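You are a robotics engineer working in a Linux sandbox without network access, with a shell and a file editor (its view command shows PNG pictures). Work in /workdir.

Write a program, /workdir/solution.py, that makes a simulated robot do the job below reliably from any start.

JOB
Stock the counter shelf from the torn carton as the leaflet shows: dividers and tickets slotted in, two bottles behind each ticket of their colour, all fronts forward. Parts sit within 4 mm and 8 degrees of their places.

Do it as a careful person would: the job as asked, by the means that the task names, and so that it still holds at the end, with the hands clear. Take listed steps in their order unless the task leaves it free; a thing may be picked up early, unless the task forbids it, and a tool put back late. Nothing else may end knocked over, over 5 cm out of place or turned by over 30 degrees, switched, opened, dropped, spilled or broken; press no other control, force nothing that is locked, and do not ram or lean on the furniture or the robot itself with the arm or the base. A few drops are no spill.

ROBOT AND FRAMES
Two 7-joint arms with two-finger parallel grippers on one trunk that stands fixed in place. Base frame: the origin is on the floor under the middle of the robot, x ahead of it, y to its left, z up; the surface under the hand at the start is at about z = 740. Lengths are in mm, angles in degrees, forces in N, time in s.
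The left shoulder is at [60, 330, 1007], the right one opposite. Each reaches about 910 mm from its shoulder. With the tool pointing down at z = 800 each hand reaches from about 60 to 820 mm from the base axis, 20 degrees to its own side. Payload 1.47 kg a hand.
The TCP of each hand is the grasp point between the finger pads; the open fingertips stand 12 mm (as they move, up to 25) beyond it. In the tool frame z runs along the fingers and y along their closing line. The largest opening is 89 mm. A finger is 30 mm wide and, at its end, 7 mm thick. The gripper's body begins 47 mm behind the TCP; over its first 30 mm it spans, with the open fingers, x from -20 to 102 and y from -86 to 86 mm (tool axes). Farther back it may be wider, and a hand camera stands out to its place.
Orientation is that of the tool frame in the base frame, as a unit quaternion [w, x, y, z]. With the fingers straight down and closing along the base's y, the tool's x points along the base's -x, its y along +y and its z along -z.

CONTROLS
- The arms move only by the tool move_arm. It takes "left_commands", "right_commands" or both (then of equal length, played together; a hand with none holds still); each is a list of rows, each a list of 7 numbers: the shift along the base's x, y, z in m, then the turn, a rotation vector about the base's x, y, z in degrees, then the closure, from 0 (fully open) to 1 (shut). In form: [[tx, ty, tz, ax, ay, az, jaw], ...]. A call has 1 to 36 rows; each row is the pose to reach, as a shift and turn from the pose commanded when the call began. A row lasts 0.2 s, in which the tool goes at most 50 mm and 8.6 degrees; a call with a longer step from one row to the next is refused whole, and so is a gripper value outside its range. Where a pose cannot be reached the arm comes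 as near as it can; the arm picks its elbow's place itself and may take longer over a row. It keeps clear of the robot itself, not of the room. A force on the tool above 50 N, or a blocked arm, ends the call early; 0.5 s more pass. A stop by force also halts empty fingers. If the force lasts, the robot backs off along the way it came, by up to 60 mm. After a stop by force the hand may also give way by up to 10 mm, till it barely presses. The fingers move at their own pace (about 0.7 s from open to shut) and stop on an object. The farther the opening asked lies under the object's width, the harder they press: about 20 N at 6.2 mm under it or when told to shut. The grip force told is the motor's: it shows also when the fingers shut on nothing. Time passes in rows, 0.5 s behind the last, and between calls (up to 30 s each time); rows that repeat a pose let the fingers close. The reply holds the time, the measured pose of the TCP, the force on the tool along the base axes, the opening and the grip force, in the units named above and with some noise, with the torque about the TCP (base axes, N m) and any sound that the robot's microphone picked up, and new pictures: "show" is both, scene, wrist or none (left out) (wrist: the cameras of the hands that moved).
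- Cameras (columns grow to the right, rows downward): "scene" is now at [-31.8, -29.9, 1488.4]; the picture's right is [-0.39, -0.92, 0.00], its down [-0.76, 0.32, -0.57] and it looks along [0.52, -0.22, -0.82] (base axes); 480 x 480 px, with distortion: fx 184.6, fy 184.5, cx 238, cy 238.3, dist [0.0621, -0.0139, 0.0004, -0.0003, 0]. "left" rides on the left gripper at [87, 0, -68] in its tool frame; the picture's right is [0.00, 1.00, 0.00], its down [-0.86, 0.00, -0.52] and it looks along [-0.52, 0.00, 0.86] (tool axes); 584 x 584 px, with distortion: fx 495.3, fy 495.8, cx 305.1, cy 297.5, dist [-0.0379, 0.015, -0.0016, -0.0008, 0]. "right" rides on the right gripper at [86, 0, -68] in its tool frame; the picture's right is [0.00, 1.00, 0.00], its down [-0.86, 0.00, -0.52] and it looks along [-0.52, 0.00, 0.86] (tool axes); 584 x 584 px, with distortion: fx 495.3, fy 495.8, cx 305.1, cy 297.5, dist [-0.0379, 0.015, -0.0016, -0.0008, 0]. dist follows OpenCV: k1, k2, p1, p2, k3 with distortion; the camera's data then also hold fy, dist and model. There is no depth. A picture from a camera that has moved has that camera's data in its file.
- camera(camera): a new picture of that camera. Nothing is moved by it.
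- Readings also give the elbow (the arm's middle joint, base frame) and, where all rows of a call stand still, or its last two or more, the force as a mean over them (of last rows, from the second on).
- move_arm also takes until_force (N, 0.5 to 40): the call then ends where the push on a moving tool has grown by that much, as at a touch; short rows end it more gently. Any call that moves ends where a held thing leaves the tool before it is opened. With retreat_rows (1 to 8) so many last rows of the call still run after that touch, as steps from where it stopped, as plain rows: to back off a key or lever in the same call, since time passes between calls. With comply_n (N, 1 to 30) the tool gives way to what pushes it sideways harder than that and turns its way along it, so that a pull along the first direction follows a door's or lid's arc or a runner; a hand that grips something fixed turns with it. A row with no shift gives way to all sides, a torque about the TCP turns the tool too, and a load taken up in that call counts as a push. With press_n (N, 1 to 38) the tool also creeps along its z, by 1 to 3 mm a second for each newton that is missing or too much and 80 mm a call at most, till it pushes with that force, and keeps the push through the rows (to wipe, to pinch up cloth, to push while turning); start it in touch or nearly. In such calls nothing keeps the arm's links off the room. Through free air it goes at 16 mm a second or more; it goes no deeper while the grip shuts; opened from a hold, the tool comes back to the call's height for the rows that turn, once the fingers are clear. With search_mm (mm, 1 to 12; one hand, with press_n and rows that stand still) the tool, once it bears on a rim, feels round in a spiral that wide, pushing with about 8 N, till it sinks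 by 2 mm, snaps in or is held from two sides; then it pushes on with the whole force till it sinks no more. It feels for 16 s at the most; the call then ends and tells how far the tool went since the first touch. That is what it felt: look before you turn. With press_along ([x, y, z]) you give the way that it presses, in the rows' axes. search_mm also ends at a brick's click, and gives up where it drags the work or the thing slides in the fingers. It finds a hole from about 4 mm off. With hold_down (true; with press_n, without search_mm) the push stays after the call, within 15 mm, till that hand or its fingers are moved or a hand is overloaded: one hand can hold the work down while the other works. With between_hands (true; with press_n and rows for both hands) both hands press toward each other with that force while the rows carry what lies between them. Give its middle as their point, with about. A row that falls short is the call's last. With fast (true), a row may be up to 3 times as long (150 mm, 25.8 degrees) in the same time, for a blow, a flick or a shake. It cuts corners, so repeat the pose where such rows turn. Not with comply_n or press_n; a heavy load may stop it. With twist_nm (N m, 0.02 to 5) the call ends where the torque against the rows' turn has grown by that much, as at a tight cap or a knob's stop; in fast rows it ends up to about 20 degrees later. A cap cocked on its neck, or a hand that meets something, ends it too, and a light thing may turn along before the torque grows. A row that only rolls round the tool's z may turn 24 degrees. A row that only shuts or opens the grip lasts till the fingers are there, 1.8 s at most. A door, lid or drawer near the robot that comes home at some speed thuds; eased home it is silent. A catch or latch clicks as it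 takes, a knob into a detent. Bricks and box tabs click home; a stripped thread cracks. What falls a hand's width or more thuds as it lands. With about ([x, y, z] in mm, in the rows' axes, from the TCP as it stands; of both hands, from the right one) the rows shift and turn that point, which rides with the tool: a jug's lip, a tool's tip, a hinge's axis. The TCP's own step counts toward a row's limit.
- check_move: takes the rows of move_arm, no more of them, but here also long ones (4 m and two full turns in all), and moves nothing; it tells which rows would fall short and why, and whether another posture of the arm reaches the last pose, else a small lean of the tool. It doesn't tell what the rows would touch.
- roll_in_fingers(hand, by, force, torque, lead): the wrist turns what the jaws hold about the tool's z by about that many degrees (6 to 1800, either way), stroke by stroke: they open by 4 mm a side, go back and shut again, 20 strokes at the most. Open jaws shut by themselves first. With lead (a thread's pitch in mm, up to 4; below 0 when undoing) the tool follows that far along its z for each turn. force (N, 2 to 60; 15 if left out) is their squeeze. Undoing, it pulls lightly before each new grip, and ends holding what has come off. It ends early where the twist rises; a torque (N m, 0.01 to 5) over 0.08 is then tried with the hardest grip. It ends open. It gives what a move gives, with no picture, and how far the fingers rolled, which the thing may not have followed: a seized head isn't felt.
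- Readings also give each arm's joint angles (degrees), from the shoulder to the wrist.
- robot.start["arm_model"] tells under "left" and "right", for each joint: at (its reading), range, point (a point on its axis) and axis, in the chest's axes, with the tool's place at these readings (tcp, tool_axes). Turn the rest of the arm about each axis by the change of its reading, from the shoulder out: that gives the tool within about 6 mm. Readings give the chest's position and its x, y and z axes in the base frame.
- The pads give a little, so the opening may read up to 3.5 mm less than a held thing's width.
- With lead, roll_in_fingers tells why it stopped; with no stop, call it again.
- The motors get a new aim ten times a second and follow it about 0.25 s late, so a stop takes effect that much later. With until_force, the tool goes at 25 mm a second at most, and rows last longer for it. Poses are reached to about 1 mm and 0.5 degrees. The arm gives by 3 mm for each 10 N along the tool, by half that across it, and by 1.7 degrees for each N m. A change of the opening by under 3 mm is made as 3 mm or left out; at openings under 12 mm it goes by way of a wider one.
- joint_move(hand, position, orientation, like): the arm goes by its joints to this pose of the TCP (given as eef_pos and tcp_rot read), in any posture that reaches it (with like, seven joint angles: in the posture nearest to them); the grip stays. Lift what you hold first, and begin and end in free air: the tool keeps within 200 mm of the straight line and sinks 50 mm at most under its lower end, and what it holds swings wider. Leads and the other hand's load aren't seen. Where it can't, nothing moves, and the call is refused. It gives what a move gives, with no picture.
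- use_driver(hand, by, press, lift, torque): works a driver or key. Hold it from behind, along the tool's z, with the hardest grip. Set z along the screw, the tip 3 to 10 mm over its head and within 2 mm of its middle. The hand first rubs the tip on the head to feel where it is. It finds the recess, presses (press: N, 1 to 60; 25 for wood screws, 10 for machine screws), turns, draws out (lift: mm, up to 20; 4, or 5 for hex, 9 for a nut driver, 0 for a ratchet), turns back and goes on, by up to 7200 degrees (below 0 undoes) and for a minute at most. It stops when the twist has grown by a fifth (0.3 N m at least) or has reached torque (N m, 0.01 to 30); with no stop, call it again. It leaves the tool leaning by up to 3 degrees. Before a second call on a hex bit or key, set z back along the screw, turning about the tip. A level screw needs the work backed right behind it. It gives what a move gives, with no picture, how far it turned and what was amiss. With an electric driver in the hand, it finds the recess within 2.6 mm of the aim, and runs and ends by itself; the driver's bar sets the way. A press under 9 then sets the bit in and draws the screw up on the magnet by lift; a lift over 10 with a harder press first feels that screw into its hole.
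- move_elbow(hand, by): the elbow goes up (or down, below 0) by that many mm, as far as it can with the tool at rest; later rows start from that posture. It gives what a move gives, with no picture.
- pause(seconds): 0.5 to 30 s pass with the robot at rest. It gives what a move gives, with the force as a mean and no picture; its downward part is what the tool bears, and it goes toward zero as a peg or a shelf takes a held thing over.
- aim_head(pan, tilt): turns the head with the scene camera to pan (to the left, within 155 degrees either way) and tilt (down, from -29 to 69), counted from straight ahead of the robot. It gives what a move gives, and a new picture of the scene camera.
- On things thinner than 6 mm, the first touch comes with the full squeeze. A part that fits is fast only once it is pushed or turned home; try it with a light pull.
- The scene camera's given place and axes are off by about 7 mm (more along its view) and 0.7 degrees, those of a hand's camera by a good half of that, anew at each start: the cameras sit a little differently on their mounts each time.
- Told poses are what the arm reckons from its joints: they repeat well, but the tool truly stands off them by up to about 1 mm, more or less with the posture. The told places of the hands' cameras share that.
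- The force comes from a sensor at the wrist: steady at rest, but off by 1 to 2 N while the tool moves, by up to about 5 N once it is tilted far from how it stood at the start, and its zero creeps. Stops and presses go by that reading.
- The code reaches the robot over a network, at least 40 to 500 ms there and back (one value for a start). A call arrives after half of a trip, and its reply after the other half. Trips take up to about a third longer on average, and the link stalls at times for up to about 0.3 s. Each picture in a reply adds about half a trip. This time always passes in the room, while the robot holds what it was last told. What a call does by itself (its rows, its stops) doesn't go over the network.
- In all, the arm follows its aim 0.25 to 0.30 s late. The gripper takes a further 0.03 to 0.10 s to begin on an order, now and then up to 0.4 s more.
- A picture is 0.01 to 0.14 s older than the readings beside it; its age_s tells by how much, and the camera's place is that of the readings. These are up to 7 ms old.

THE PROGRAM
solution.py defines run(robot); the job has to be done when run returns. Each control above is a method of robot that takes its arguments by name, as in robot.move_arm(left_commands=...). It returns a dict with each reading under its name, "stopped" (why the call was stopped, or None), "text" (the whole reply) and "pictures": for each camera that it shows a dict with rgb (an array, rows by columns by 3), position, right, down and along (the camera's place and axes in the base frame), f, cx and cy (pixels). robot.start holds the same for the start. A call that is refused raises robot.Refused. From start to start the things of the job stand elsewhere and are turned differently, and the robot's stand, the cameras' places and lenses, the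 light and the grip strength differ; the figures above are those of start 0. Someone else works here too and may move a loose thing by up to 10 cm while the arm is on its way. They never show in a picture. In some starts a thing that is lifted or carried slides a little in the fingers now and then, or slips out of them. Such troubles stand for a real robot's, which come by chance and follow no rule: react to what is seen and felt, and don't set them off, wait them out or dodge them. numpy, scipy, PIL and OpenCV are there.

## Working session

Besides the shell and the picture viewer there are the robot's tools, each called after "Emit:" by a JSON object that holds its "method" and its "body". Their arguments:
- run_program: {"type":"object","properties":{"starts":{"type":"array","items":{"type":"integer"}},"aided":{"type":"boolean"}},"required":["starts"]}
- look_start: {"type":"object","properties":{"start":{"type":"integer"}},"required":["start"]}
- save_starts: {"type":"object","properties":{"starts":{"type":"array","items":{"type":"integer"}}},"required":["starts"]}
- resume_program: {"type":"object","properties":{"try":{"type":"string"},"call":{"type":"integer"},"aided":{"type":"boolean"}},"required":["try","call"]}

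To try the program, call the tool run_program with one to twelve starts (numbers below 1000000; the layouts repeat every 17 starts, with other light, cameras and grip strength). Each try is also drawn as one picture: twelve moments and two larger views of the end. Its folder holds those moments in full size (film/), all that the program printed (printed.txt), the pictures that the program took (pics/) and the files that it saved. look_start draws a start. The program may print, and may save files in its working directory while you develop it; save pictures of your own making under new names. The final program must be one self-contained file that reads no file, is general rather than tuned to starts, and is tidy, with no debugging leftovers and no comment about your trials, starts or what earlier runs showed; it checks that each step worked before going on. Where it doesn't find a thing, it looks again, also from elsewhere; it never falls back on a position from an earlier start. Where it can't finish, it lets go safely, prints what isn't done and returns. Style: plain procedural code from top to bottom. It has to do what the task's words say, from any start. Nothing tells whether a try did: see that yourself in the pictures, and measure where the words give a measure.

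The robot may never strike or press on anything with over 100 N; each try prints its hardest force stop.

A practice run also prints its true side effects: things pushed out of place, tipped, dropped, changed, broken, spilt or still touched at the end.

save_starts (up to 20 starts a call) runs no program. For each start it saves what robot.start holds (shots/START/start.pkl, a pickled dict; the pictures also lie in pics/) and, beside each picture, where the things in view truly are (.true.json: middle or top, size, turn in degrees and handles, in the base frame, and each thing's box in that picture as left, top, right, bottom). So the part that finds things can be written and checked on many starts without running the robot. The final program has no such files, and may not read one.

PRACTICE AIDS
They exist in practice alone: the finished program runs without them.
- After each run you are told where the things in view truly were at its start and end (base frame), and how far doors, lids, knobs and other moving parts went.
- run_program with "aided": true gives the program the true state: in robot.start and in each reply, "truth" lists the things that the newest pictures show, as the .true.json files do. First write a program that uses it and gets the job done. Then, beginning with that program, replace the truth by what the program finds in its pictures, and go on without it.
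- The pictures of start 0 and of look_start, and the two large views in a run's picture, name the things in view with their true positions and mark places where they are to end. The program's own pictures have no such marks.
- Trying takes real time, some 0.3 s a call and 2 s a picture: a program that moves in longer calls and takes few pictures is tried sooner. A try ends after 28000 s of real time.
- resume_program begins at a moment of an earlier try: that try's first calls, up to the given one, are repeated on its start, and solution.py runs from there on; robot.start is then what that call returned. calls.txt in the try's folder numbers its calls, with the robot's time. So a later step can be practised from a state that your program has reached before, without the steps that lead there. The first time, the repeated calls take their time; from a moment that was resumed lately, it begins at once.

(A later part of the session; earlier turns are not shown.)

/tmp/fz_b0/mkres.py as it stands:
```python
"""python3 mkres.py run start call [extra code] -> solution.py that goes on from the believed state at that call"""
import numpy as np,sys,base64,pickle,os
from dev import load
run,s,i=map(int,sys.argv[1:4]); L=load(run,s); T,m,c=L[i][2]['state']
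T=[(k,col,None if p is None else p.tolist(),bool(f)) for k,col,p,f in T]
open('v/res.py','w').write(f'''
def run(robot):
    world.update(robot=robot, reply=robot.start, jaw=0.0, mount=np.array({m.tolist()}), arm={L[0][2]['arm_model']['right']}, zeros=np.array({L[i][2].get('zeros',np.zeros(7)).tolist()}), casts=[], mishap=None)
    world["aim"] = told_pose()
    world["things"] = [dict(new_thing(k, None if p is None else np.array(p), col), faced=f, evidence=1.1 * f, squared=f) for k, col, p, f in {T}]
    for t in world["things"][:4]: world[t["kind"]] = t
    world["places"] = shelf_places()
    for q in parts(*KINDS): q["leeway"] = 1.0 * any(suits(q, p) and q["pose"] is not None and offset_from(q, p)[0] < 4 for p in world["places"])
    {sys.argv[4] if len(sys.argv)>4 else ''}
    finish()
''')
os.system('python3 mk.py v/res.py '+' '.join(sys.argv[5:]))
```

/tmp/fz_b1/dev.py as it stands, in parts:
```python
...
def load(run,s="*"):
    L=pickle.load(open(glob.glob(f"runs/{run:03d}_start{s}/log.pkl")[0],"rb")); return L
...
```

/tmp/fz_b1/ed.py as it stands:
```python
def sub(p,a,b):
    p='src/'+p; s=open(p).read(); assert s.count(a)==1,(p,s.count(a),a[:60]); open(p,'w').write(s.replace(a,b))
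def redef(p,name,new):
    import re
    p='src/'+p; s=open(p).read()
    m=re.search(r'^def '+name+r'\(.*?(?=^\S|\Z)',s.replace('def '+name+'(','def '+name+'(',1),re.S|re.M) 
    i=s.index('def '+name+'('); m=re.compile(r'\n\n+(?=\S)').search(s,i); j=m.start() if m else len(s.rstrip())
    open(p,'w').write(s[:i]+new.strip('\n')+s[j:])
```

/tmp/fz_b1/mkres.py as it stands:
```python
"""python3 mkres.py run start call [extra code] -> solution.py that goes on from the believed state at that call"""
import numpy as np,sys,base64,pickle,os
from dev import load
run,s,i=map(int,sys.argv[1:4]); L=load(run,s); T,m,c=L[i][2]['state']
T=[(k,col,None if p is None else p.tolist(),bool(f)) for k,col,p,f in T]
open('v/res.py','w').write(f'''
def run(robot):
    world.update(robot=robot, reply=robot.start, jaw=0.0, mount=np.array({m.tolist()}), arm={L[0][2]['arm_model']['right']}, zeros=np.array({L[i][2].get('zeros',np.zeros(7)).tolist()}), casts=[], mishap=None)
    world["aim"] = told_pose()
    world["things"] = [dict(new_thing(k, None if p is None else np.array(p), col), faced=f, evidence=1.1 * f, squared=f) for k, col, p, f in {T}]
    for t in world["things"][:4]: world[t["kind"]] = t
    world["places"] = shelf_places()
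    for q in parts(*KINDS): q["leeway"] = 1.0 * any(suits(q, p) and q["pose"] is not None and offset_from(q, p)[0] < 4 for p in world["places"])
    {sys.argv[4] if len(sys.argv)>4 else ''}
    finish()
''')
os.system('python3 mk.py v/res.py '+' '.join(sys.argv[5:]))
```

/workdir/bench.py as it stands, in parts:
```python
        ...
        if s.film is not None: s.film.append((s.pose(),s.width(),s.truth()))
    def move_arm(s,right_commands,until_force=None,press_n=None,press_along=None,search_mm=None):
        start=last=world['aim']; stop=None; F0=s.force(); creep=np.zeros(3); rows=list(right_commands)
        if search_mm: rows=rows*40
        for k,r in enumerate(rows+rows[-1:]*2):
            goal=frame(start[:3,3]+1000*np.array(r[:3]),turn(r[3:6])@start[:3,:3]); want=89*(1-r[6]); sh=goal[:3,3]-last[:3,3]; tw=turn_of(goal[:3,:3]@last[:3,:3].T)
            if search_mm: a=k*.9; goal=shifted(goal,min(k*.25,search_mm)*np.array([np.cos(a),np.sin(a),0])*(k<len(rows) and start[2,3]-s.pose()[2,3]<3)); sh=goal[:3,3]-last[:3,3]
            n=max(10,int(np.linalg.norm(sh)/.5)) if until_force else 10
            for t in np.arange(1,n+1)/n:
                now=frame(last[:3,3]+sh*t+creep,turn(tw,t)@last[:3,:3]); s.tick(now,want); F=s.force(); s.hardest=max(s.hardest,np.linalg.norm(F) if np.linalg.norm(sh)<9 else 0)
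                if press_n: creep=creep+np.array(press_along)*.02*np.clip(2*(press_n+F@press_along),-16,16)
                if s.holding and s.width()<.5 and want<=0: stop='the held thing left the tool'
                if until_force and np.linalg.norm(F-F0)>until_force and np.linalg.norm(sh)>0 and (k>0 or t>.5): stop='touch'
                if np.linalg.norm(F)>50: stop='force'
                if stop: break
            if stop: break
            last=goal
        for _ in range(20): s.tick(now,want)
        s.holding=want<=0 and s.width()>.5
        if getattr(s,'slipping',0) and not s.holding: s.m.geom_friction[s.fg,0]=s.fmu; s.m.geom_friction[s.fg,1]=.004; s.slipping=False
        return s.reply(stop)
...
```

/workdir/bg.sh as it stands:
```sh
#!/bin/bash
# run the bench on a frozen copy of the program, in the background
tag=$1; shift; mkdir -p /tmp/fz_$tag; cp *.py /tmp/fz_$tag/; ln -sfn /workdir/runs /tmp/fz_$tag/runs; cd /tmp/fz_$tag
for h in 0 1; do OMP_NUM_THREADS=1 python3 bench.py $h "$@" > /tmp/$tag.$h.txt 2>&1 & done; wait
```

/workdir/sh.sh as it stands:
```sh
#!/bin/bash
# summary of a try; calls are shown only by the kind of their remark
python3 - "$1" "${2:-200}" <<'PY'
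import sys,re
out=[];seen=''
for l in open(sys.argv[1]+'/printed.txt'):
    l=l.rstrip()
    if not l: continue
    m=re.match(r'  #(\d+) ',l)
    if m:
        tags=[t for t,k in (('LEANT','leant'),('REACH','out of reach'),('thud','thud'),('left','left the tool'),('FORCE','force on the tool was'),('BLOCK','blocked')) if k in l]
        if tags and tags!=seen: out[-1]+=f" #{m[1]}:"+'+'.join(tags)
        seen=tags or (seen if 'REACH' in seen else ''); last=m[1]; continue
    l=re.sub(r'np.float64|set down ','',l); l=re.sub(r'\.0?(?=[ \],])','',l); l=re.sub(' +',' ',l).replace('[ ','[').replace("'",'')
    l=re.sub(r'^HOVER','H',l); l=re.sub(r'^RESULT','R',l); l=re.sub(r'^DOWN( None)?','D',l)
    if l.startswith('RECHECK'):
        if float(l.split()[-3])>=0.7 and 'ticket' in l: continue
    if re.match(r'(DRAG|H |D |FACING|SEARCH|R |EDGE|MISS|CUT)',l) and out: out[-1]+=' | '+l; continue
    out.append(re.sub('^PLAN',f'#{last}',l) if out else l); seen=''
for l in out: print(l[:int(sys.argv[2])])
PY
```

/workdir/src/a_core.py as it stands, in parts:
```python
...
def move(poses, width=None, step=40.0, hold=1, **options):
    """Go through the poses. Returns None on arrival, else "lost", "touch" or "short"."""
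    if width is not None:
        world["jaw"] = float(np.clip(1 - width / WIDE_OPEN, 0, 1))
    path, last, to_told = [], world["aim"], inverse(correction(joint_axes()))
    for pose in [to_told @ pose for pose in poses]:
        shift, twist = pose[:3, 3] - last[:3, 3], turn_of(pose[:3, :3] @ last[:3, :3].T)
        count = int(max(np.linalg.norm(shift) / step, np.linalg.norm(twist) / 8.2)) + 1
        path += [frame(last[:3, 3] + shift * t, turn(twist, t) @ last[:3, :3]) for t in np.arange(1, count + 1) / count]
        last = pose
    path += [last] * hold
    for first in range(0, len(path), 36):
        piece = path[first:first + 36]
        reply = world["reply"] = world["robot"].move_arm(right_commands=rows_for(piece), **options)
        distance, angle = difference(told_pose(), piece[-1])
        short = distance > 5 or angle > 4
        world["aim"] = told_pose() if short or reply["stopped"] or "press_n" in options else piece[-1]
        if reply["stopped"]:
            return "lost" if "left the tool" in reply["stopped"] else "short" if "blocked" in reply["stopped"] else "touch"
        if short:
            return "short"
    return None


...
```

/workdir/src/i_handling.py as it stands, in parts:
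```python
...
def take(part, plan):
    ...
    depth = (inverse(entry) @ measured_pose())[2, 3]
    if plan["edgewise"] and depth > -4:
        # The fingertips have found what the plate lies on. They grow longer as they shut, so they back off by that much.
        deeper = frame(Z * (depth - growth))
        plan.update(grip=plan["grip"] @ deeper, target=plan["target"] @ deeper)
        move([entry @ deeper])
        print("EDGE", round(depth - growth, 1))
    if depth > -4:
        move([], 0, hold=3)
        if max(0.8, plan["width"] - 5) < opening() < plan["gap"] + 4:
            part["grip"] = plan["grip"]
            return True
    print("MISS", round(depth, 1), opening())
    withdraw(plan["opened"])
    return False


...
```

```bash
cd /workdir && ./sh.sh runs/026_start124 200 | head -12; grep -n -B3 -A3 "^STOCK" runs/026_start124/printed.txt | head -9 | cut -c1-160
```

```text
CAL 14 0.87 [0 -0.12 -0.04 0.09 -0.03 0.12 -0 ] [565.8 -250.2 740 ] [586 49.8 740.1]
#66 divider None True 0 [0 0 43] lean 0 0 24 24 [566 -180 770] | H 0.92 #72:left | R lost
RECHECK divider None 0.95 4.7 10.8
STOCK [(divider, None, None)]
#117 divider None True 9 [-2 -0 43] lean 14 10 13 24 [566 -180 770] | H 0.9 | MISS -22.2 13.7 | R missed True [294.4 10.4]
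#135 divider None True 3.4 [-1 0 43] lean 5 5 18 24 [566 -180 770] | H 0.92 | D touch 3.4 | SEARCH None 3.0 | R True [0.9 0.3]
#151 divider None True 2.1 [-2 -0 43] lean 14 10 24 24 [566 -250 770] | H 0.92 | MISS -16.2 23.9 | R missed True [364.6 11.2]
STOCK [(divider, None, None)]
#202 divider None True 2.3 [-2 -0 43] lean 15 10 24 24 [566 -250 770] | H 0.88 | MISS -16.2 23.9 | R missed True [364.6 12.5]
STOCK [(divider, None, None)]
#253 divider None True 2.5 [-2 -0 43] lean 16 10 24 24 [566 -250 770] | H 0.9 | MISS -14.8 23.5 | R missed True [365.4 12.8]
STOCK [(divider, None, None)]
63-  #109 t253.2 move_ [481.8, -610.5, 1149.9] w88.8 F[-0.8, 0.0, -0.2] j[-20, 5, -19, 82, 10, 90, 111]  
64-  #111 t255.9 move_ [560.9, -610.4, 1149.8] w88.8 F[-0.8, 0.3, -0.4] j[-22, 23, -16, 58, 15, 97, 105]  
65-RECHECK divider None 0.95 4.7 10.8
66:STOCK [('divider', None, None)]
67-  #113 t283.9 move_ [586.7, -40.7, 907.7] w88.8 F[-0.5, 2.1, -0.2] j[11, 22, 11, 104, 31, 48, 91]  
68-  #115 t292.1 move_ [509.8, 216.3, 933.8] w88.8 F[-0.3, -0.6, 0.1] j[51, 55, 18, 44, -39, 84, -34]  
69-  #117 t297.5 move_ [436.7, 73.9, 907.8] w88.8 F[-1.3, 0.9, -0.6] j[15, 10, 36, 125, -46, 30, -109]  
--
132-  #200 t536.5 move_ [480.7, -610.2, 1150.6] w88.8 F[-0.7, -0.1, 0.2] j[-9, 5, -31, 83, 11, 90, 111]  
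```

```bash
cd /workdir && sed -n 70,76p runs/026_start124/calls.txt; python3 mkres.py 26 124 75 'world["places"]=[p for p in world["places"] if p["step"]<1]; [forget(q) for q in parts("divider") if q["pose"] is not None and q["pose"][2,3]>770]; world["mishap"]=np.array([585.,66,780]); print([(q["kind"], q["pose"] is None) for q in parts("divider")]); return stock_shelf()'; python3 - <<'E'
from off import *
L=load(26,124); print([(t[0],None if t[2] is None else t[2][:3,3].round()) for t in L[75][2]['state'][0][4:7]])
E
sed -i 's/for h in 0 1; do/for h in ${HALVES:-0 1}; do/' bg.sh; (HALVES=0 HARD=1 ./bg.sh b2 1084 1500 > /dev/null 2>&1 &)
```

```text
70 178.1 s move_arm
71 179.8 s move_arm
72 181.9 s move_arm
73 183.7 s move_arm
74 185.4 s move_arm
75 189.3 s move_arm
76 189.5 s camera
[('divider', None), ('divider', array([586., 108., 748.])), ('divider', array([586., 150., 748.]))]
```

Emit:
{"method": "resume_program", "body": {"try": "026_start124", "call": 75}}

```text
start 124: the program ran to its end; ended at 803 s after 194 calls; force stops 1, the hardest at 50 N; side effects: none; picture: runs/031_start124/film.png
truly, at the start (base frame, mm): shelf divider middle [585.0, 150.0, 777.0], turned -90.0 degrees; shelf divider middle [585.0, 108.0, 777.0], turned -90.0 degrees; shelf divider middle [585.0, 66.0, 777.0], turned -90.0 degrees; shelf ticket middle [560.0, -22.0, 769.0], turned -90.0 degrees; travel shampoo middle [714.0, -248.0, 807.0], turned 11.0 degrees; travel shampoo middle [323.0, -622.0, 807.0], turned 172.0 degrees; shelf ticket middle [660.0, -22.0, 769.0], turned -90.0 degrees; travel shampoo middle [543.0, -509.0, 812.0], turned 162.0 degrees; travel shampoo middle [383.0, -330.0, 807.0], turned 179.0 degrees; shelf ticket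 middle [510.0, -22.0, 769.0], turned -90.0 degrees; travel shampoo middle [594.0, -790.0, 807.0], turned -132.0 degrees; travel shampoo middle [689.0, -606.0, 812.0], turned -35.0 degrees; shelf ticket middle [610.0, -22.0, 769.0], turned -90.0 degrees; travel shampoo middle [411.0, -519.0, 807.0], turned -47.0 degrees; travel shampoo middle [405.0, -446.0, 807.0], turned -174.0 degrees
truly, at the end (base frame, mm): shelf divider middle [566.0, -249.0, 799.0], turned -90.0 degrees; shelf divider middle [566.0, -180.0, 799.0], turned -90.0 degrees; shelf divider middle [566.0, -320.0, 799.0], turned -90.0 degrees; shelf ticket middle [560.0, -22.0, 769.0], turned -90.0 degrees; travel shampoo middle [714.0, -248.0, 807.0], turned 11.0 degrees; travel shampoo middle [323.0, -622.0, 807.0], turned 172.0 degrees; shelf ticket middle [660.0, -22.0, 769.0], turned -90.0 degrees; travel shampoo middle [543.0, -509.0, 812.0], turned 162.0 degrees; travel shampoo middle [383.0, -330.0, 807.0], turned 179.0 degrees; shelf ticket middle [510.0, -22.0, 769.0], turned -90.0 degrees; travel shampoo middle [594.0, -790.0, 807.0], turned -132.0 degrees; travel shampoo middle [689.0, -606.0, 812.0], turned -35.0 degrees; shelf ticket middle [610.0, -22.0, 769.0], turned -90.0 degrees; travel shampoo middle [411.0, -519.0, 807.0], turned -47.0 degrees; travel shampoo middle [405.0, -446.0, 807.0], turned -174.0 degrees; torn carton middle [601.0, -574.0, 782.0], turned -90.0 degrees
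```

```bash
cd /workdir && ./sh.sh runs/031_start124 260; grep -n -B6 -A3 "force on the tool" runs/031_start124/printed.txt | cut -c1-330
```

```text
[(divider, True), (divider, False), (divider, False)]
RECHECK divider None 0.95 4.4 11.0
STOCK [(divider, None, ([586, 87, 773], 58))]
NOPLAN divider None [586 87 774] 47
#51 divider None True 47.7 [-62 -0 69] lean 10 0 18 24 [566 -180 770] | H 0.88 #57:thud+left | R lost
RECHECK divider None 0.98 11 33.1
STOCK [(divider, None, ([450, -107, 769], 7))]
#102 divider None True 0.4 [0 0 43] lean 7 0 24 24 [566 -180 770] | H 0.86 | D touch 0.9 | R True [1 0.2]
#123 divider None True 0.4 [-1 0 43] lean 5 5 24 24 [566 -250 770] | H 0.82 | D touch 3.1 | SEARCH None 3.0 | R True [1.1 0.2]
#144 divider None False 128.7 [-6 -24 29] lean 45 45 78 78 [557 66 815] | H 0.92 | EDGE 3.4 | D touch -0.3 | R True [398.2 90.3]
#160 divider None False 48.3 [-33 -0 29] lean 11 5 24 24 [615 66 815] | H 0.66 | D touch 0.9 | R True [398.5 90.6]
#175 divider None True 32.2 [-8 0 40] lean 51 40 24 24 [566 -320 770] | H 0.78 | D touch 0.3 | R True [1.2 0.6]
CPU 126
104-  #146 t637.0 move_ [522.6, 90.4, 950.3] w77.9 F[-1.5, 0.3, -0.5] j[29, 17, 23, 110, -69, 42, -80]  
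105-  #147 t639.0 move_ [523.0, 90.2, 842.2] w77.9 F[-1.4, 0.5, -0.5] j[33, 29, 18, 111, -85, 40, -64]  
106-HOVER 0.92
107-  #149 t645.3 move_ [585.0, 91.2, 780.0] w77.9 F[-1.2, 0.5, -0.2] j[32, 43, 14, 98, -91, 36, -62]  
108-  #150 t646.4 move_ [581.4, 91.3, 783.0] w77.9 F[-1.5, 0.5, -0.6] j[32, 42, 14, 99, -91, 36, -62]  
109-EDGE 3.4
110:  #151 t647.5 move_ [581.5, 87.9, 783.4] w58.0 F[-1.3, 0.1, -0.2] j[32, 42, 15, 99, -90, 36, -63]  ['stopped in row 1 (right hand): the force on the tool passed its limit at 50 N (the readings are from after the stop); the commanded pose is now the measured one']
111-  #152 t654.8 move_ [583.2, 45.4, 861.9] w58.0 F[-1.1, 3.3, -0.6] j[-12, 41, 46, 104, 28, 29, -91]  
112-  #153 t659.8 move_ [587.0, 45.3, 818.3] w58.0 F[-1.1, 3.3, 0.4] j[-11, 47, 45, 104, 27, 25, -94]  ['stopped in row 21 (right hand): TOUCH']
113-DOWN touch -0.3
```

```bash
cd /workdir && python3 - <<'E'
from ed import *
sub('a_core.py','''reply["stopped"] or "press_n" in options else''','''reply["stopped"] or options.keys() & {"press_n", "comply_n"} else''')
sub('i_handling.py','''        move([], 0, hold=3)
        if max(0.8''','''        move([], 0, hold=3, **(dict(comply_n=8) if plan["edgewise"] else {}))
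        if max(0.8''')
s=open('bench.py').read()
s=s.replace("search_mm=None):","search_mm=None,comply_n=None):")
open('bench.py','w').write(s)
E
grep -n "646.4\|647.5\|632.\|63[0-9]\.[0-9] s" runs/031_start124/calls.txt; python3 - <<'E'
from off import *
L=load(31,124); print([(i,L[i][0],L[i][2].get('time_s')) for i in range(140,152)])
E
```

```text
221:221 637.0 s move_arm
222:222 639.0 s move_arm
223:223 639.2 s camera
225:225 646.4 s move_arm
226:226 647.5 s move_arm
[(140, 'move_arm', 610.3), (141, 'camera', None), (142, 'move_arm', 615.9), (143, 'camera', None), (144, 'move_arm', 620.4), (145, 'camera', None), (146, 'move_arm', 637.0), (147, 'move_arm', 639.0), (148, 'camera', None), (149, 'move_arm', 645.3), (150, 'move_arm', 646.4), (151, 'move_arm', 647.5)]
```

```bash
cd /workdir && pkill -f bench.py; python3 mk.py; wc -l src/*.py solution.py; cat sh.sh; cat mk.py
```

```text
   225 src/a_core.py
   169 src/b_shapes.py
   217 src/c_pictures.py
    67 src/d_fixtures.py
   360 src/e_parts.py
   111 src/f_travel.py
   140 src/g_looking.py
   256 src/h_planning.py
    99 src/i_handling.py
   176 src/y_run.py
  1850 solution.py
  3670 total
#!/bin/bash
# summary of a try; calls are shown only by the kind of their remark
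python3 - "$1" "${2:-200}" <<'PY'
import sys,re
out=[];seen=''
for l in open(sys.argv[1]+'/printed.txt'):
    l=l.rstrip()
    if not l: continue
    m=re.match(r'  #(\d+) ',l)
    if m:
        tags=[t for t,k in (('LEANT','leant'),('REACH','out of reach'),('thud','thud'),('left','left the tool'),('FORCE','force on the tool was'),('BLOCK','blocked')) if k in l]
        if tags and tags!=seen: out[-1]+=f" #{m[1]}:"+'+'.join(tags)
        seen=tags or (seen if 'REACH' in seen else ''); last=m[1]; continue
    l=re.sub(r'np.float64|set down ','',l); l=re.sub(r'\.0?(?=[ \],])','',l); l=re.sub(' +',' ',l).replace('[ ','[').replace("'",'')
    l=re.sub(r'^HOVER','H',l); l=re.sub(r'^RESULT','R',l); l=re.sub(r'^DOWN( None)?','D',l)
    if l.startswith('RECHECK'):
        if float(l.split()[-3])>=0.7 and 'ticket' in l: continue
    if re.match(r'(DRAG|H |D |FACING|SEARCH|R |EDGE|MISS|CUT)',l) and out: out[-1]+=' | '+l; continue
    out.append(re.sub('^PLAN',f'#{last}',l) if out else l); seen=''
for l in out: print(l[:int(sys.argv[2])])
PY
import sys,glob
src=''.join(open(f).read() for f in sorted(glob.glob('src/[a-y]_*.py')))
open('prog.py','w').write(src)
extra=''.join(open(f).read() for f in sys.argv[1:] if f!='final')
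open('solution.py','w').write(src.rstrip()+'\n' if 'final' in sys.argv else src+extra+open('dev_head.py').read())
```

```bash
cd /workdir && cat src/a_core.py src/b_shapes.py
```

```text
"""Stock the counter shelf as its leaflet shows: dividers, tickets, back row, front row.

The right arm does the work and its wrist camera does the looking. Lengths are in mm and
angles in degrees. A pose is a 4 x 4 matrix. A box is a pose with three half sizes.
"""
import functools
import itertools

import cv2
import numpy as np
from scipy import ndimage, optimize
from scipy.spatial.transform import Rotation

X, Y, Z = np.eye(3)
DOWN = np.diag([-1.0, 1.0, -1.0])
SHOULDER = np.array([60.0, -330.0, 1007.0])
WRIST_SPAN = 635.0
TABLE_HEIGHT = 740.0
TABLE_FRONT = 245.0
WIDE_OPEN = 89.0
LENS = np.array([86.0, 0.0, -68.0])
SIGHT = np.array([-0.52, 0.0, 0.86])

world = {"random": np.random.default_rng(0)}


# ------------------------------------------------------------------ geometry

def unit(vector):
    return vector / (np.linalg.norm(vector, axis=-1, keepdims=True) + 1e-12)


def cross(a, b):
    """The cross product of two single vectors, for which numpy's own is slow."""
    return np.array([a[1] * b[2] - a[2] * b[1], a[2] * b[0] - a[0] * b[2], a[0] * b[1] - a[1] * b[0]])


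def turn(axis, degrees=1.0):
    return cv2.Rodrigues(np.radians(np.asarray(axis, float) * degrees))[0]


def turn_of(rotation):
    return Rotation.from_matrix(rotation).as_rotvec(degrees=True)


def heading(degrees):
    return turn(Z, degrees) @ X


def bearing(vector):
    return np.degrees(np.arctan2(vector[1], vector[0]))


def wrapped(degrees):
    return (degrees + 180) % 360 - 180


def frame(position=(0, 0, 0), rotation=np.eye(3)):
    pose = np.eye(4)
    pose[:3, :3], pose[:3, 3] = rotation, position
    return pose


def standing(x, y, z, yaw):
    return frame((x, y, z), turn(Z, yaw))


def inverse(pose):
    return frame(-pose[:3, 3] @ pose[:3, :3], pose[:3, :3].T)


def apply(pose, points):
    return np.asarray(points) @ pose[:3, :3].T + pose[:3, 3]


def shifted(pose, shift):
    return frame(pose[:3, 3] + shift, pose[:3, :3])


def turned_about(pose, rotation, pivot):
    return frame(pivot + rotation @ (pose[:3, 3] - pivot), rotation @ pose[:3, :3])


def difference(a, b):
    """Distance and angle between two poses."""
    return np.linalg.norm(a[:3, 3] - b[:3, 3]), np.linalg.norm(turn_of(a[:3, :3] @ b[:3, :3].T))


def lattice(*axes):
    return np.stack(np.meshgrid(*axes, indexing="ij"), -1)


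# ------------------------------------------------------------------ the arm

def azimuth(position):
    return bearing(position - SHOULDER)


def tool_rotation(yaw, swing=(0, 0, 0)):
    """Fingers down, turned about the vertical by yaw, then swung about a level axis."""
    return turn(Z, yaw) @ turn(swing) @ DOWN


def yaw_and_swing(pose):
    """Undo tool_rotation, with the yaw counted within the range of the last joint."""
    axis = cross(-Z, pose[:3, 2])
    swing = unit(axis) * np.degrees(np.arctan2(np.linalg.norm(axis), -pose[2, 2]))
    yaw = bearing((turn(-swing) @ pose[:3, :3] @ DOWN)[:, 0])
    middle = azimuth(pose[:3, 3]) - 168
    return middle + wrapped(yaw - middle), turn(Z, -yaw) @ swing


def wrist_of(pose):
    """The frame of the wrist's joints, which lie behind the hand and off its axis toward the shoulder."""
    behind = pose[:3, 3] - 247 * pose[:3, 2]
    inward = unit(SHOULDER - behind - pose[:3, 2] * ((SHOULDER - behind) @ pose[:3, 2]))
    return frame(behind + 76 * inward, np.transpose([inward, cross(pose[:3, 2], inward), pose[:3, 2]]))


def stretch(pose):
    return np.linalg.norm(wrist_of(pose)[:3, 3] - SHOULDER)


def tilt_of(axis):
    return np.degrees(np.arccos(np.clip(axis[2], -1, 1)))


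def reachable(pose):
    return (tilt_of(-pose[:3, 2]) < 66 and 200 < stretch(pose) <= WRIST_SPAN
            and -310 < yaw_and_swing(pose)[0] - azimuth(pose[:3, 3]) < -20)


def eased(pose, pivot):
    """Lean the tool about the pivot just so far that the arm reaches."""
    axis = heading(azimuth(pose[:3, 3]) - 90)
    for lean in np.arange(0, 60, 0.5):
        leaned = turned_about(pose, turn(axis, lean), pivot)
        if stretch(leaned) <= WRIST_SPAN:
            break
    return leaned


def between(start, end, step=36.0):
    """Poses from start to end that take the wrist the way round that it can go."""
    (yaw0, swing0), (yaw1, swing1) = yaw_and_swing(start), yaw_and_swing(end)
    shift = end[:3, 3] - start[:3, 3]
    count = int(max(np.linalg.norm(shift) / step, (abs(yaw1 - yaw0) + np.linalg.norm(swing1 - swing0)) / 7.5)) + 1
    return [frame(start[:3, 3] + shift * t, tool_rotation(yaw0 + (yaw1 - yaw0) * t, swing0 + (swing1 - swing0) * t))
            for t in np.arange(1, count + 1) / count]


def joint_axes():
    """For each joint as the arm stands now, the shift at the origin and the turn that one degree of it gives."""
    model, pose, axes = world["arm"], frame(world["reply"]["chest position"]), []
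    for point, axis, at, angle in zip(model["point"], model["axis"], model["at"], world["reply"]["right_joint angles"]):
        axes.append((apply(pose, point), pose[:3, :3] @ axis))
        pose = pose @ turned_about(np.eye(4), turn(axis, angle - at), np.array(point))
    points, directions = np.array(axes).transpose(1, 0, 2)
    return np.c_[np.radians(np.cross(points, directions)), directions]


def correction(axes):
    """What takes the hand from its told pose to its true one, given the small errors in the joints' zeros."""
    motion = world["zeros"] @ axes
    return frame(motion[:3], turn(motion[3:]))


def told_pose():
    w, x, y, z = world["reply"]["right_tcp_rot"]
    return frame(world["reply"]["right_eef_pos"], Rotation.from_quat([x, y, z, w]).as_matrix())


def measured_pose():
    return correction(joint_axes()) @ told_pose()


def commanded_pose():
    return correction(joint_axes()) @ world["aim"]


def opening():
    return world["reply"]["right_gripper_width"]


def rows_for(poses):
    start = world["aim"]
    return [[*((pose[:3, 3] - start[:3, 3]) / 1000).tolist(), *turn_of(pose[:3, :3] @ start[:3, :3].T).tolist(), world["jaw"]]
            for pose in poses]


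def move(poses, width=None, step=40.0, hold=1, **options):
    """Go through the poses. Returns None on arrival, else "lost", "touch" or "short"."""
    if width is not None:
        world["jaw"] = float(np.clip(1 - width / WIDE_OPEN, 0, 1))
    path, last, to_told = [], world["aim"], inverse(correction(joint_axes()))
    for pose in [to_told @ pose for pose in poses]:
        shift, twist = pose[:3, 3] - last[:3, 3], turn_of(pose[:3, :3] @ last[:3, :3].T)
        count = int(max(np.linalg.norm(shift) / step, np.linalg.norm(twist) / 8.2)) + 1
        path += [frame(last[:3, 3] + shift * t, turn(twist, t) @ last[:3, :3]) for t in np.arange(1, count + 1) / count]
        last = pose
    path += [last] * hold
    for first in range(0, len(path), 36):
        piece = path[first:first + 36]
        reply = world["reply"] = world["robot"].move_arm(right_commands=rows_for(piece), **options)
        distance, angle = difference(told_pose(), piece[-1])
        short = distance > 5 or angle > 4
        world["aim"] = told_pose() if short or reply["stopped"] or options.keys() & {"press_n", "comply_n"} else piece[-1]
        if reply["stopped"]:
            return "lost" if "left the tool" in reply["stopped"] else "short" if "blocked" in reply["stopped"] else "touch"
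        if short:
            return "short"
    return None


def stow_left_arm():
    shift = (np.array([330.0, 520.0, 1130.0]) - world["reply"]["left_eef_pos"]) / 1000
    count = int(np.linalg.norm(shift) / 0.04) + 1
    world["reply"] = world["robot"].move_arm(left_commands=[[*(shift * k / count).tolist(), 0, 0, 0, 0] for k in range(1, count + 1)])


def viewpoint(target, yaw, tilt, distance):
    """Tool pose whose camera looks at the target along the yaw, tilted from straight down."""
    rotation = tool_rotation(yaw, -Y * (tilt - 31))
    return eased(frame(target - rotation @ (LENS + distance * SIGHT), rotation), target)


# ------------------------------------------------------------------ shapes
# Boxes are kept as rows: three axes, the middle, the half sizes. The fixtures' x runs away
# from the robot. A part stands on its origin, with x along its width and its front toward -y.

def blocks(*extents):
    """Boxes from their extents (x from, x to, y from, y to, z from, z to)."""
    ends = np.array(extents, float).reshape(-1, 3, 2)
    return np.concatenate([np.tile(np.eye(3), (len(ends), 1, 1)), ends.mean(2)[:, None], abs(np.diff(ends))[:, None, :, 0] / 2], 1)


def placed(boxes, pose):
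    moved = boxes.copy()
    moved[:, :4] = boxes[:, :4] @ pose[:3, :3].T
    moved[:, 3] += pose[:3, 3]
    return moved


def grown(boxes, margin):
    bigger = boxes.copy()
    bigger[:, 4] += margin
    return bigger


def corners(boxes):
    signs = np.array(list(itertools.product((-1, 1), repeat=3)))
    return boxes[:, 3:4] + (signs * boxes[:, 4:5]) @ boxes[:, :3]


def rim(x, y, half_x, half_y, z):
    points = [(x + i * half_x, y + j * half_y, z) for i, j in ((-1, -1), (1, -1), (1, 1), (-1, 1))]
    return list(zip(points, points[1:] + points[:1]))


def dotted(lines, spacing=5.0):
    """Points along the lines, and the direction at each."""
    points, directions = [], []
    for start, end in np.array(lines, float):
        count = max(2, int(np.linalg.norm(end - start) / spacing))
        points += list(np.linspace(start, end, count + 2)[1:-1])
        directions += [unit(end - start)] * count
    return np.array(points), np.array(directions)


LANES = {"pink": 105.0, "yellow": 35.0, "blue": -35.0, "black": -105.0}
DIVIDER_SLOTS = (-70.0, 0.0, 70.0)
BOTTLE_ROWS = (22.5, -22.5)
SHELF_FLOOR = 30.0
TICKET_SLOT = (-76.0, 20.0)
TICKET_SOCKETS = [(x, -72.0) for x in (-75.0, -25.0, 25.0, 75.0)]
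DIVIDER_SOCKETS = [(0.0, y) for y in (16.0, 58.0, 100.0)]
RACK_FLOOR = 8.0


def shelf_shape():
    boxes = [(-67.5, 67.5, -140, 140, 0, 30), (-70.4, -67.5, -140, 140, 0, 46), (-82.5, -67.5, -140, 140, 0, 32),
             (67.5, 70.4, -140, 140, 0, 99.5)]
    lines = [((x, -140, z), (x, 140, z)) for x, z in ((-67.5, 46), (-70.4, 46), (-82.5, 32), (-82.5, 0), (67.5, 99.5), (67.5, 46))]
    for side in (-1, 1):
        inner, outer = side * 140, side * 143.8
        boxes += [(-70.2, 70.2, inner, outer, 0, 85), (-42, 42, outer, side * 163, 0, 3)]
        lines += [((-82.5, inner, 0), (-82.5, inner, 32)), ((-82.5, inner, 32), (-70.4, inner, 32)),
                  ((-70.2, inner, 85), (67.5, inner, 85)), ((-70.2, outer, 85), (67.5, outer, 85)),
                  ((-70.2, outer, 85), (-70.2, outer, 0)), ((-53.5, inner, 30), (53.5, inner, 30))]
        for y in LANES.values():
            low, high = (y + way * (35 if abs(y + way * 35) > 100 else 29.6) for way in (-1, 1))
            boxes.append((side * 53.5, side * 67.5, low, high, 0, 46))
            lines += [((side * 53.5, low, z), (side * 53.5, high, z)) for z in (30, 46)]
        for y, way in itertools.product(DIVIDER_SLOTS, (-1, 1)):
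            lines += [((side * 53.5, y + way * 5.4, 46), (side * 67.5, y + way * 5.4, 46)),
                      ((side * 53.5, y + way * 2.5, 30), (side * 53.5, y + way * 2.5, 41))]
    for y in LANES.values():
        lines += rim(-77.3, y, 3.2, 28.5, 32)
    return dict(boxes=blocks(*boxes), edges=dotted(lines))


def rack_shape():
    boxes, lines = [(-100, 100, -125, 125, 0, 8)], rim(0, 0, 99.9, 124.7, 8)
    for sockets, half_x, half_y in ((TICKET_SOCKETS, 7.6, 32), (DIVIDER_SOCKETS, 72.6, 7.7)):
        for x, y in sockets:
            boxes.append((x - half_x, x + half_x, y - half_y, y + half_y, 0, 20))
            lines += rim(x, y, half_x, half_y, 8) + rim(x, y, half_x, half_y, 20) + rim(x, y, half_x - 3.1, half_y - 3.1, 20)
    return dict(boxes=blocks(*boxes), edges=dotted(lines))


def carton_shape():
    """The torn upper edges are uneven and bulge outward, so only the lower edges and the corners are given."""
    boxes = [(-115.5, 115.5, -130.5, 130.5, 0, 5)]
    for side, (inner, outer, low) in itertools.product((-1, 1), ((110, 115.5, 0), (115.5, 122, 45))):
        boxes += [(side * inner, side * outer, -130.5, 130.5, low, 85), (-115.5, 115.5, side * (inner + 15), side * (outer + 15), low, 85)]
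    lines = rim(0, 0, 115.5, 130.5, 0) + rim(0, 0, 110, 125, 5)
    return dict(boxes=blocks(*boxes), edges=dotted(lines + [(start, (*start[:2], 45)) for start, _ in lines]))


def ring_shape(heights, half_widths, half_depths, squareness, boxes):
    """A part as a stack of rounded rectangles, closed below and above."""
    angles = np.arange(40) * np.pi / 20
    power = np.pad(np.broadcast_to(squareness, len(heights)), 1, "edge")[:, None]
    radius = (abs(np.cos(angles)) ** power + abs(np.sin(angles)) ** power) ** (-1 / power)
    mesh = np.stack([np.r_[0.01, half_widths, 0.01][:, None] * radius * np.cos(angles),
                     np.r_[0.01, half_depths, 0.01][:, None] * radius * np.sin(angles),
                     np.pad(heights, 1, "edge")[:, None] + 0 * radius], -1)
    beside = np.roll(mesh, -1, 1)
    return dict(mesh=mesh, boxes=blocks(*boxes), height=heights[-1],
                normals=unit(np.cross(beside[1:] - mesh[:-1], mesh[1:] - beside[:-1])),
                middles=(mesh[1:] + mesh[:-1] + beside[1:] + beside[:-1]) / 4)


def bottle_shape(half_widths, squareness):
    heights = [0, 2.6, 8, 21, 36, 52, 67, 83, 95, 101.5, 106, 109, 109.01, 135]
    half_depths = [13.4, 14.9, 15.1, 15.2, 15.3, 15.3, 15.3, 15.3, 15.0, 14.8, 14.3, 13.9, 13.5, 12.2]
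    return ring_shape(heights, half_widths + [19.4, 17.0], half_depths, [squareness] * 12 + [2.6, 2.6],
                      [(-26.5, 26.5, -15.5, 15.5, 0, 109), (-19, 19, -13.2, 13.2, 109, 135)])


SHAPES = {
    "shelf": shelf_shape(),
    "rack": rack_shape(),
    "carton": carton_shape(),
    "leaflet": dict(boxes=placed(blocks((0, 60, -212, 212, 0, 300)), frame(rotation=turn(Y, 27)))),
    "divider": ring_shape([0, 14, 28, 43, 49, 53.6, 56.9, 58], [66.5] * 4 + [65.3, 62.1, 57.2, 51.5], [2] * 8, 60,
                          [(-66.5, 66.5, -2, 2, 0, 58)]),
    "ticket": dict(ring_shape([0, 14, 28, 42.2], [25.8] * 4, [1.9] * 4, 60, [(-26, 26, -2, 2, 0, 42.2)]),
                   price_box=dotted([[(x, -2, z) for x, z, _ in line] for line in rim(0, 22.5, 22.9, 8.1, 0)], 2.6)),
    "pink": bottle_shape([22.3, 23.7, 25.2, 26.2, 24.4, 21.9, 21.6, 23.0, 23.8, 22.7, 21.4, 20.2], 2.4),
    "yellow": bottle_shape([20.5, 23.5, 24.6, 26.0, 26.4, 25.6, 24.3, 21.7, 19.7, 19.4, 19.4, 19.4], 2.2),
    "blue": bottle_shape([18.8, 20.0, 20.5, 21.7, 22.8, 24.0, 25.3, 26.4, 26.6, 26.4, 24.3, 20.0], 3.1),
    "black": bottle_shape([24.5, 26.0, 26.4, 26.6, 26.7, 26.7, 26.7, 26.7, 26.7, 26.7, 25.8, 23.4], 4.3),
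}


def new_thing(kind, pose, colour=None):
    return dict(kind=kind, colour=colour, pose=pose, shape=SHAPES[colour if kind == "bottle" else kind],
                last_pose=None, faced=False, evidence=0.0, squared=False, doubted=False, views=[], moves=0, setbacks=0, leeway=0.0, shunned=[], nudges=[])


def boxes_of(things):
    return np.concatenate([placed(thing["shape"]["boxes"], thing["pose"]) for thing in things] + [np.zeros((0, 5, 3))])


def middle_of(part):
    return apply(part["pose"], Z * part["shape"]["height"] / 2)


def others(*excluded):
    """Every thing whose place is known, but for the given ones."""
    return [thing for thing in world["things"] if thing["pose"] is not None and not any(thing is other for other in excluded)]


def parts(*kinds):
    return [thing for thing in world["things"] if thing["kind"] in kinds]


def fingertip(width):
    return 25 - 0.93 * (55 - np.sqrt(55 ** 2 - (width / 2 - 8) ** 2))


def finger_boxes(width):
    """Both fingers and their linkage, in the tool frame."""
    tip, extents = fingertip(width), []
    for half_x, inner, outer, back, front in ((14, 0, 7, 11, 0), (15, 0, 13.5, 44, 11), (10, 2, 21, 53, 44),
                                              (10, 2, 35, 61, 53), (10, 2, 51, 100, 61)):
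        outer = min(width / 2 + outer, 87)
        extents += [(-half_x, half_x, side * (width / 2 + inner), side * outer, tip - back, tip - front) for side in (-1, 1)]
    return blocks(*extents)


PALM_BOXES = blocks((-20, 20, -53, 53, -77, -47), (-38, 38, -53, 53, -150, -77), (20, 102, -25, 25, -125, -52), (-46, 46, -46, 46, -290, -150))
```

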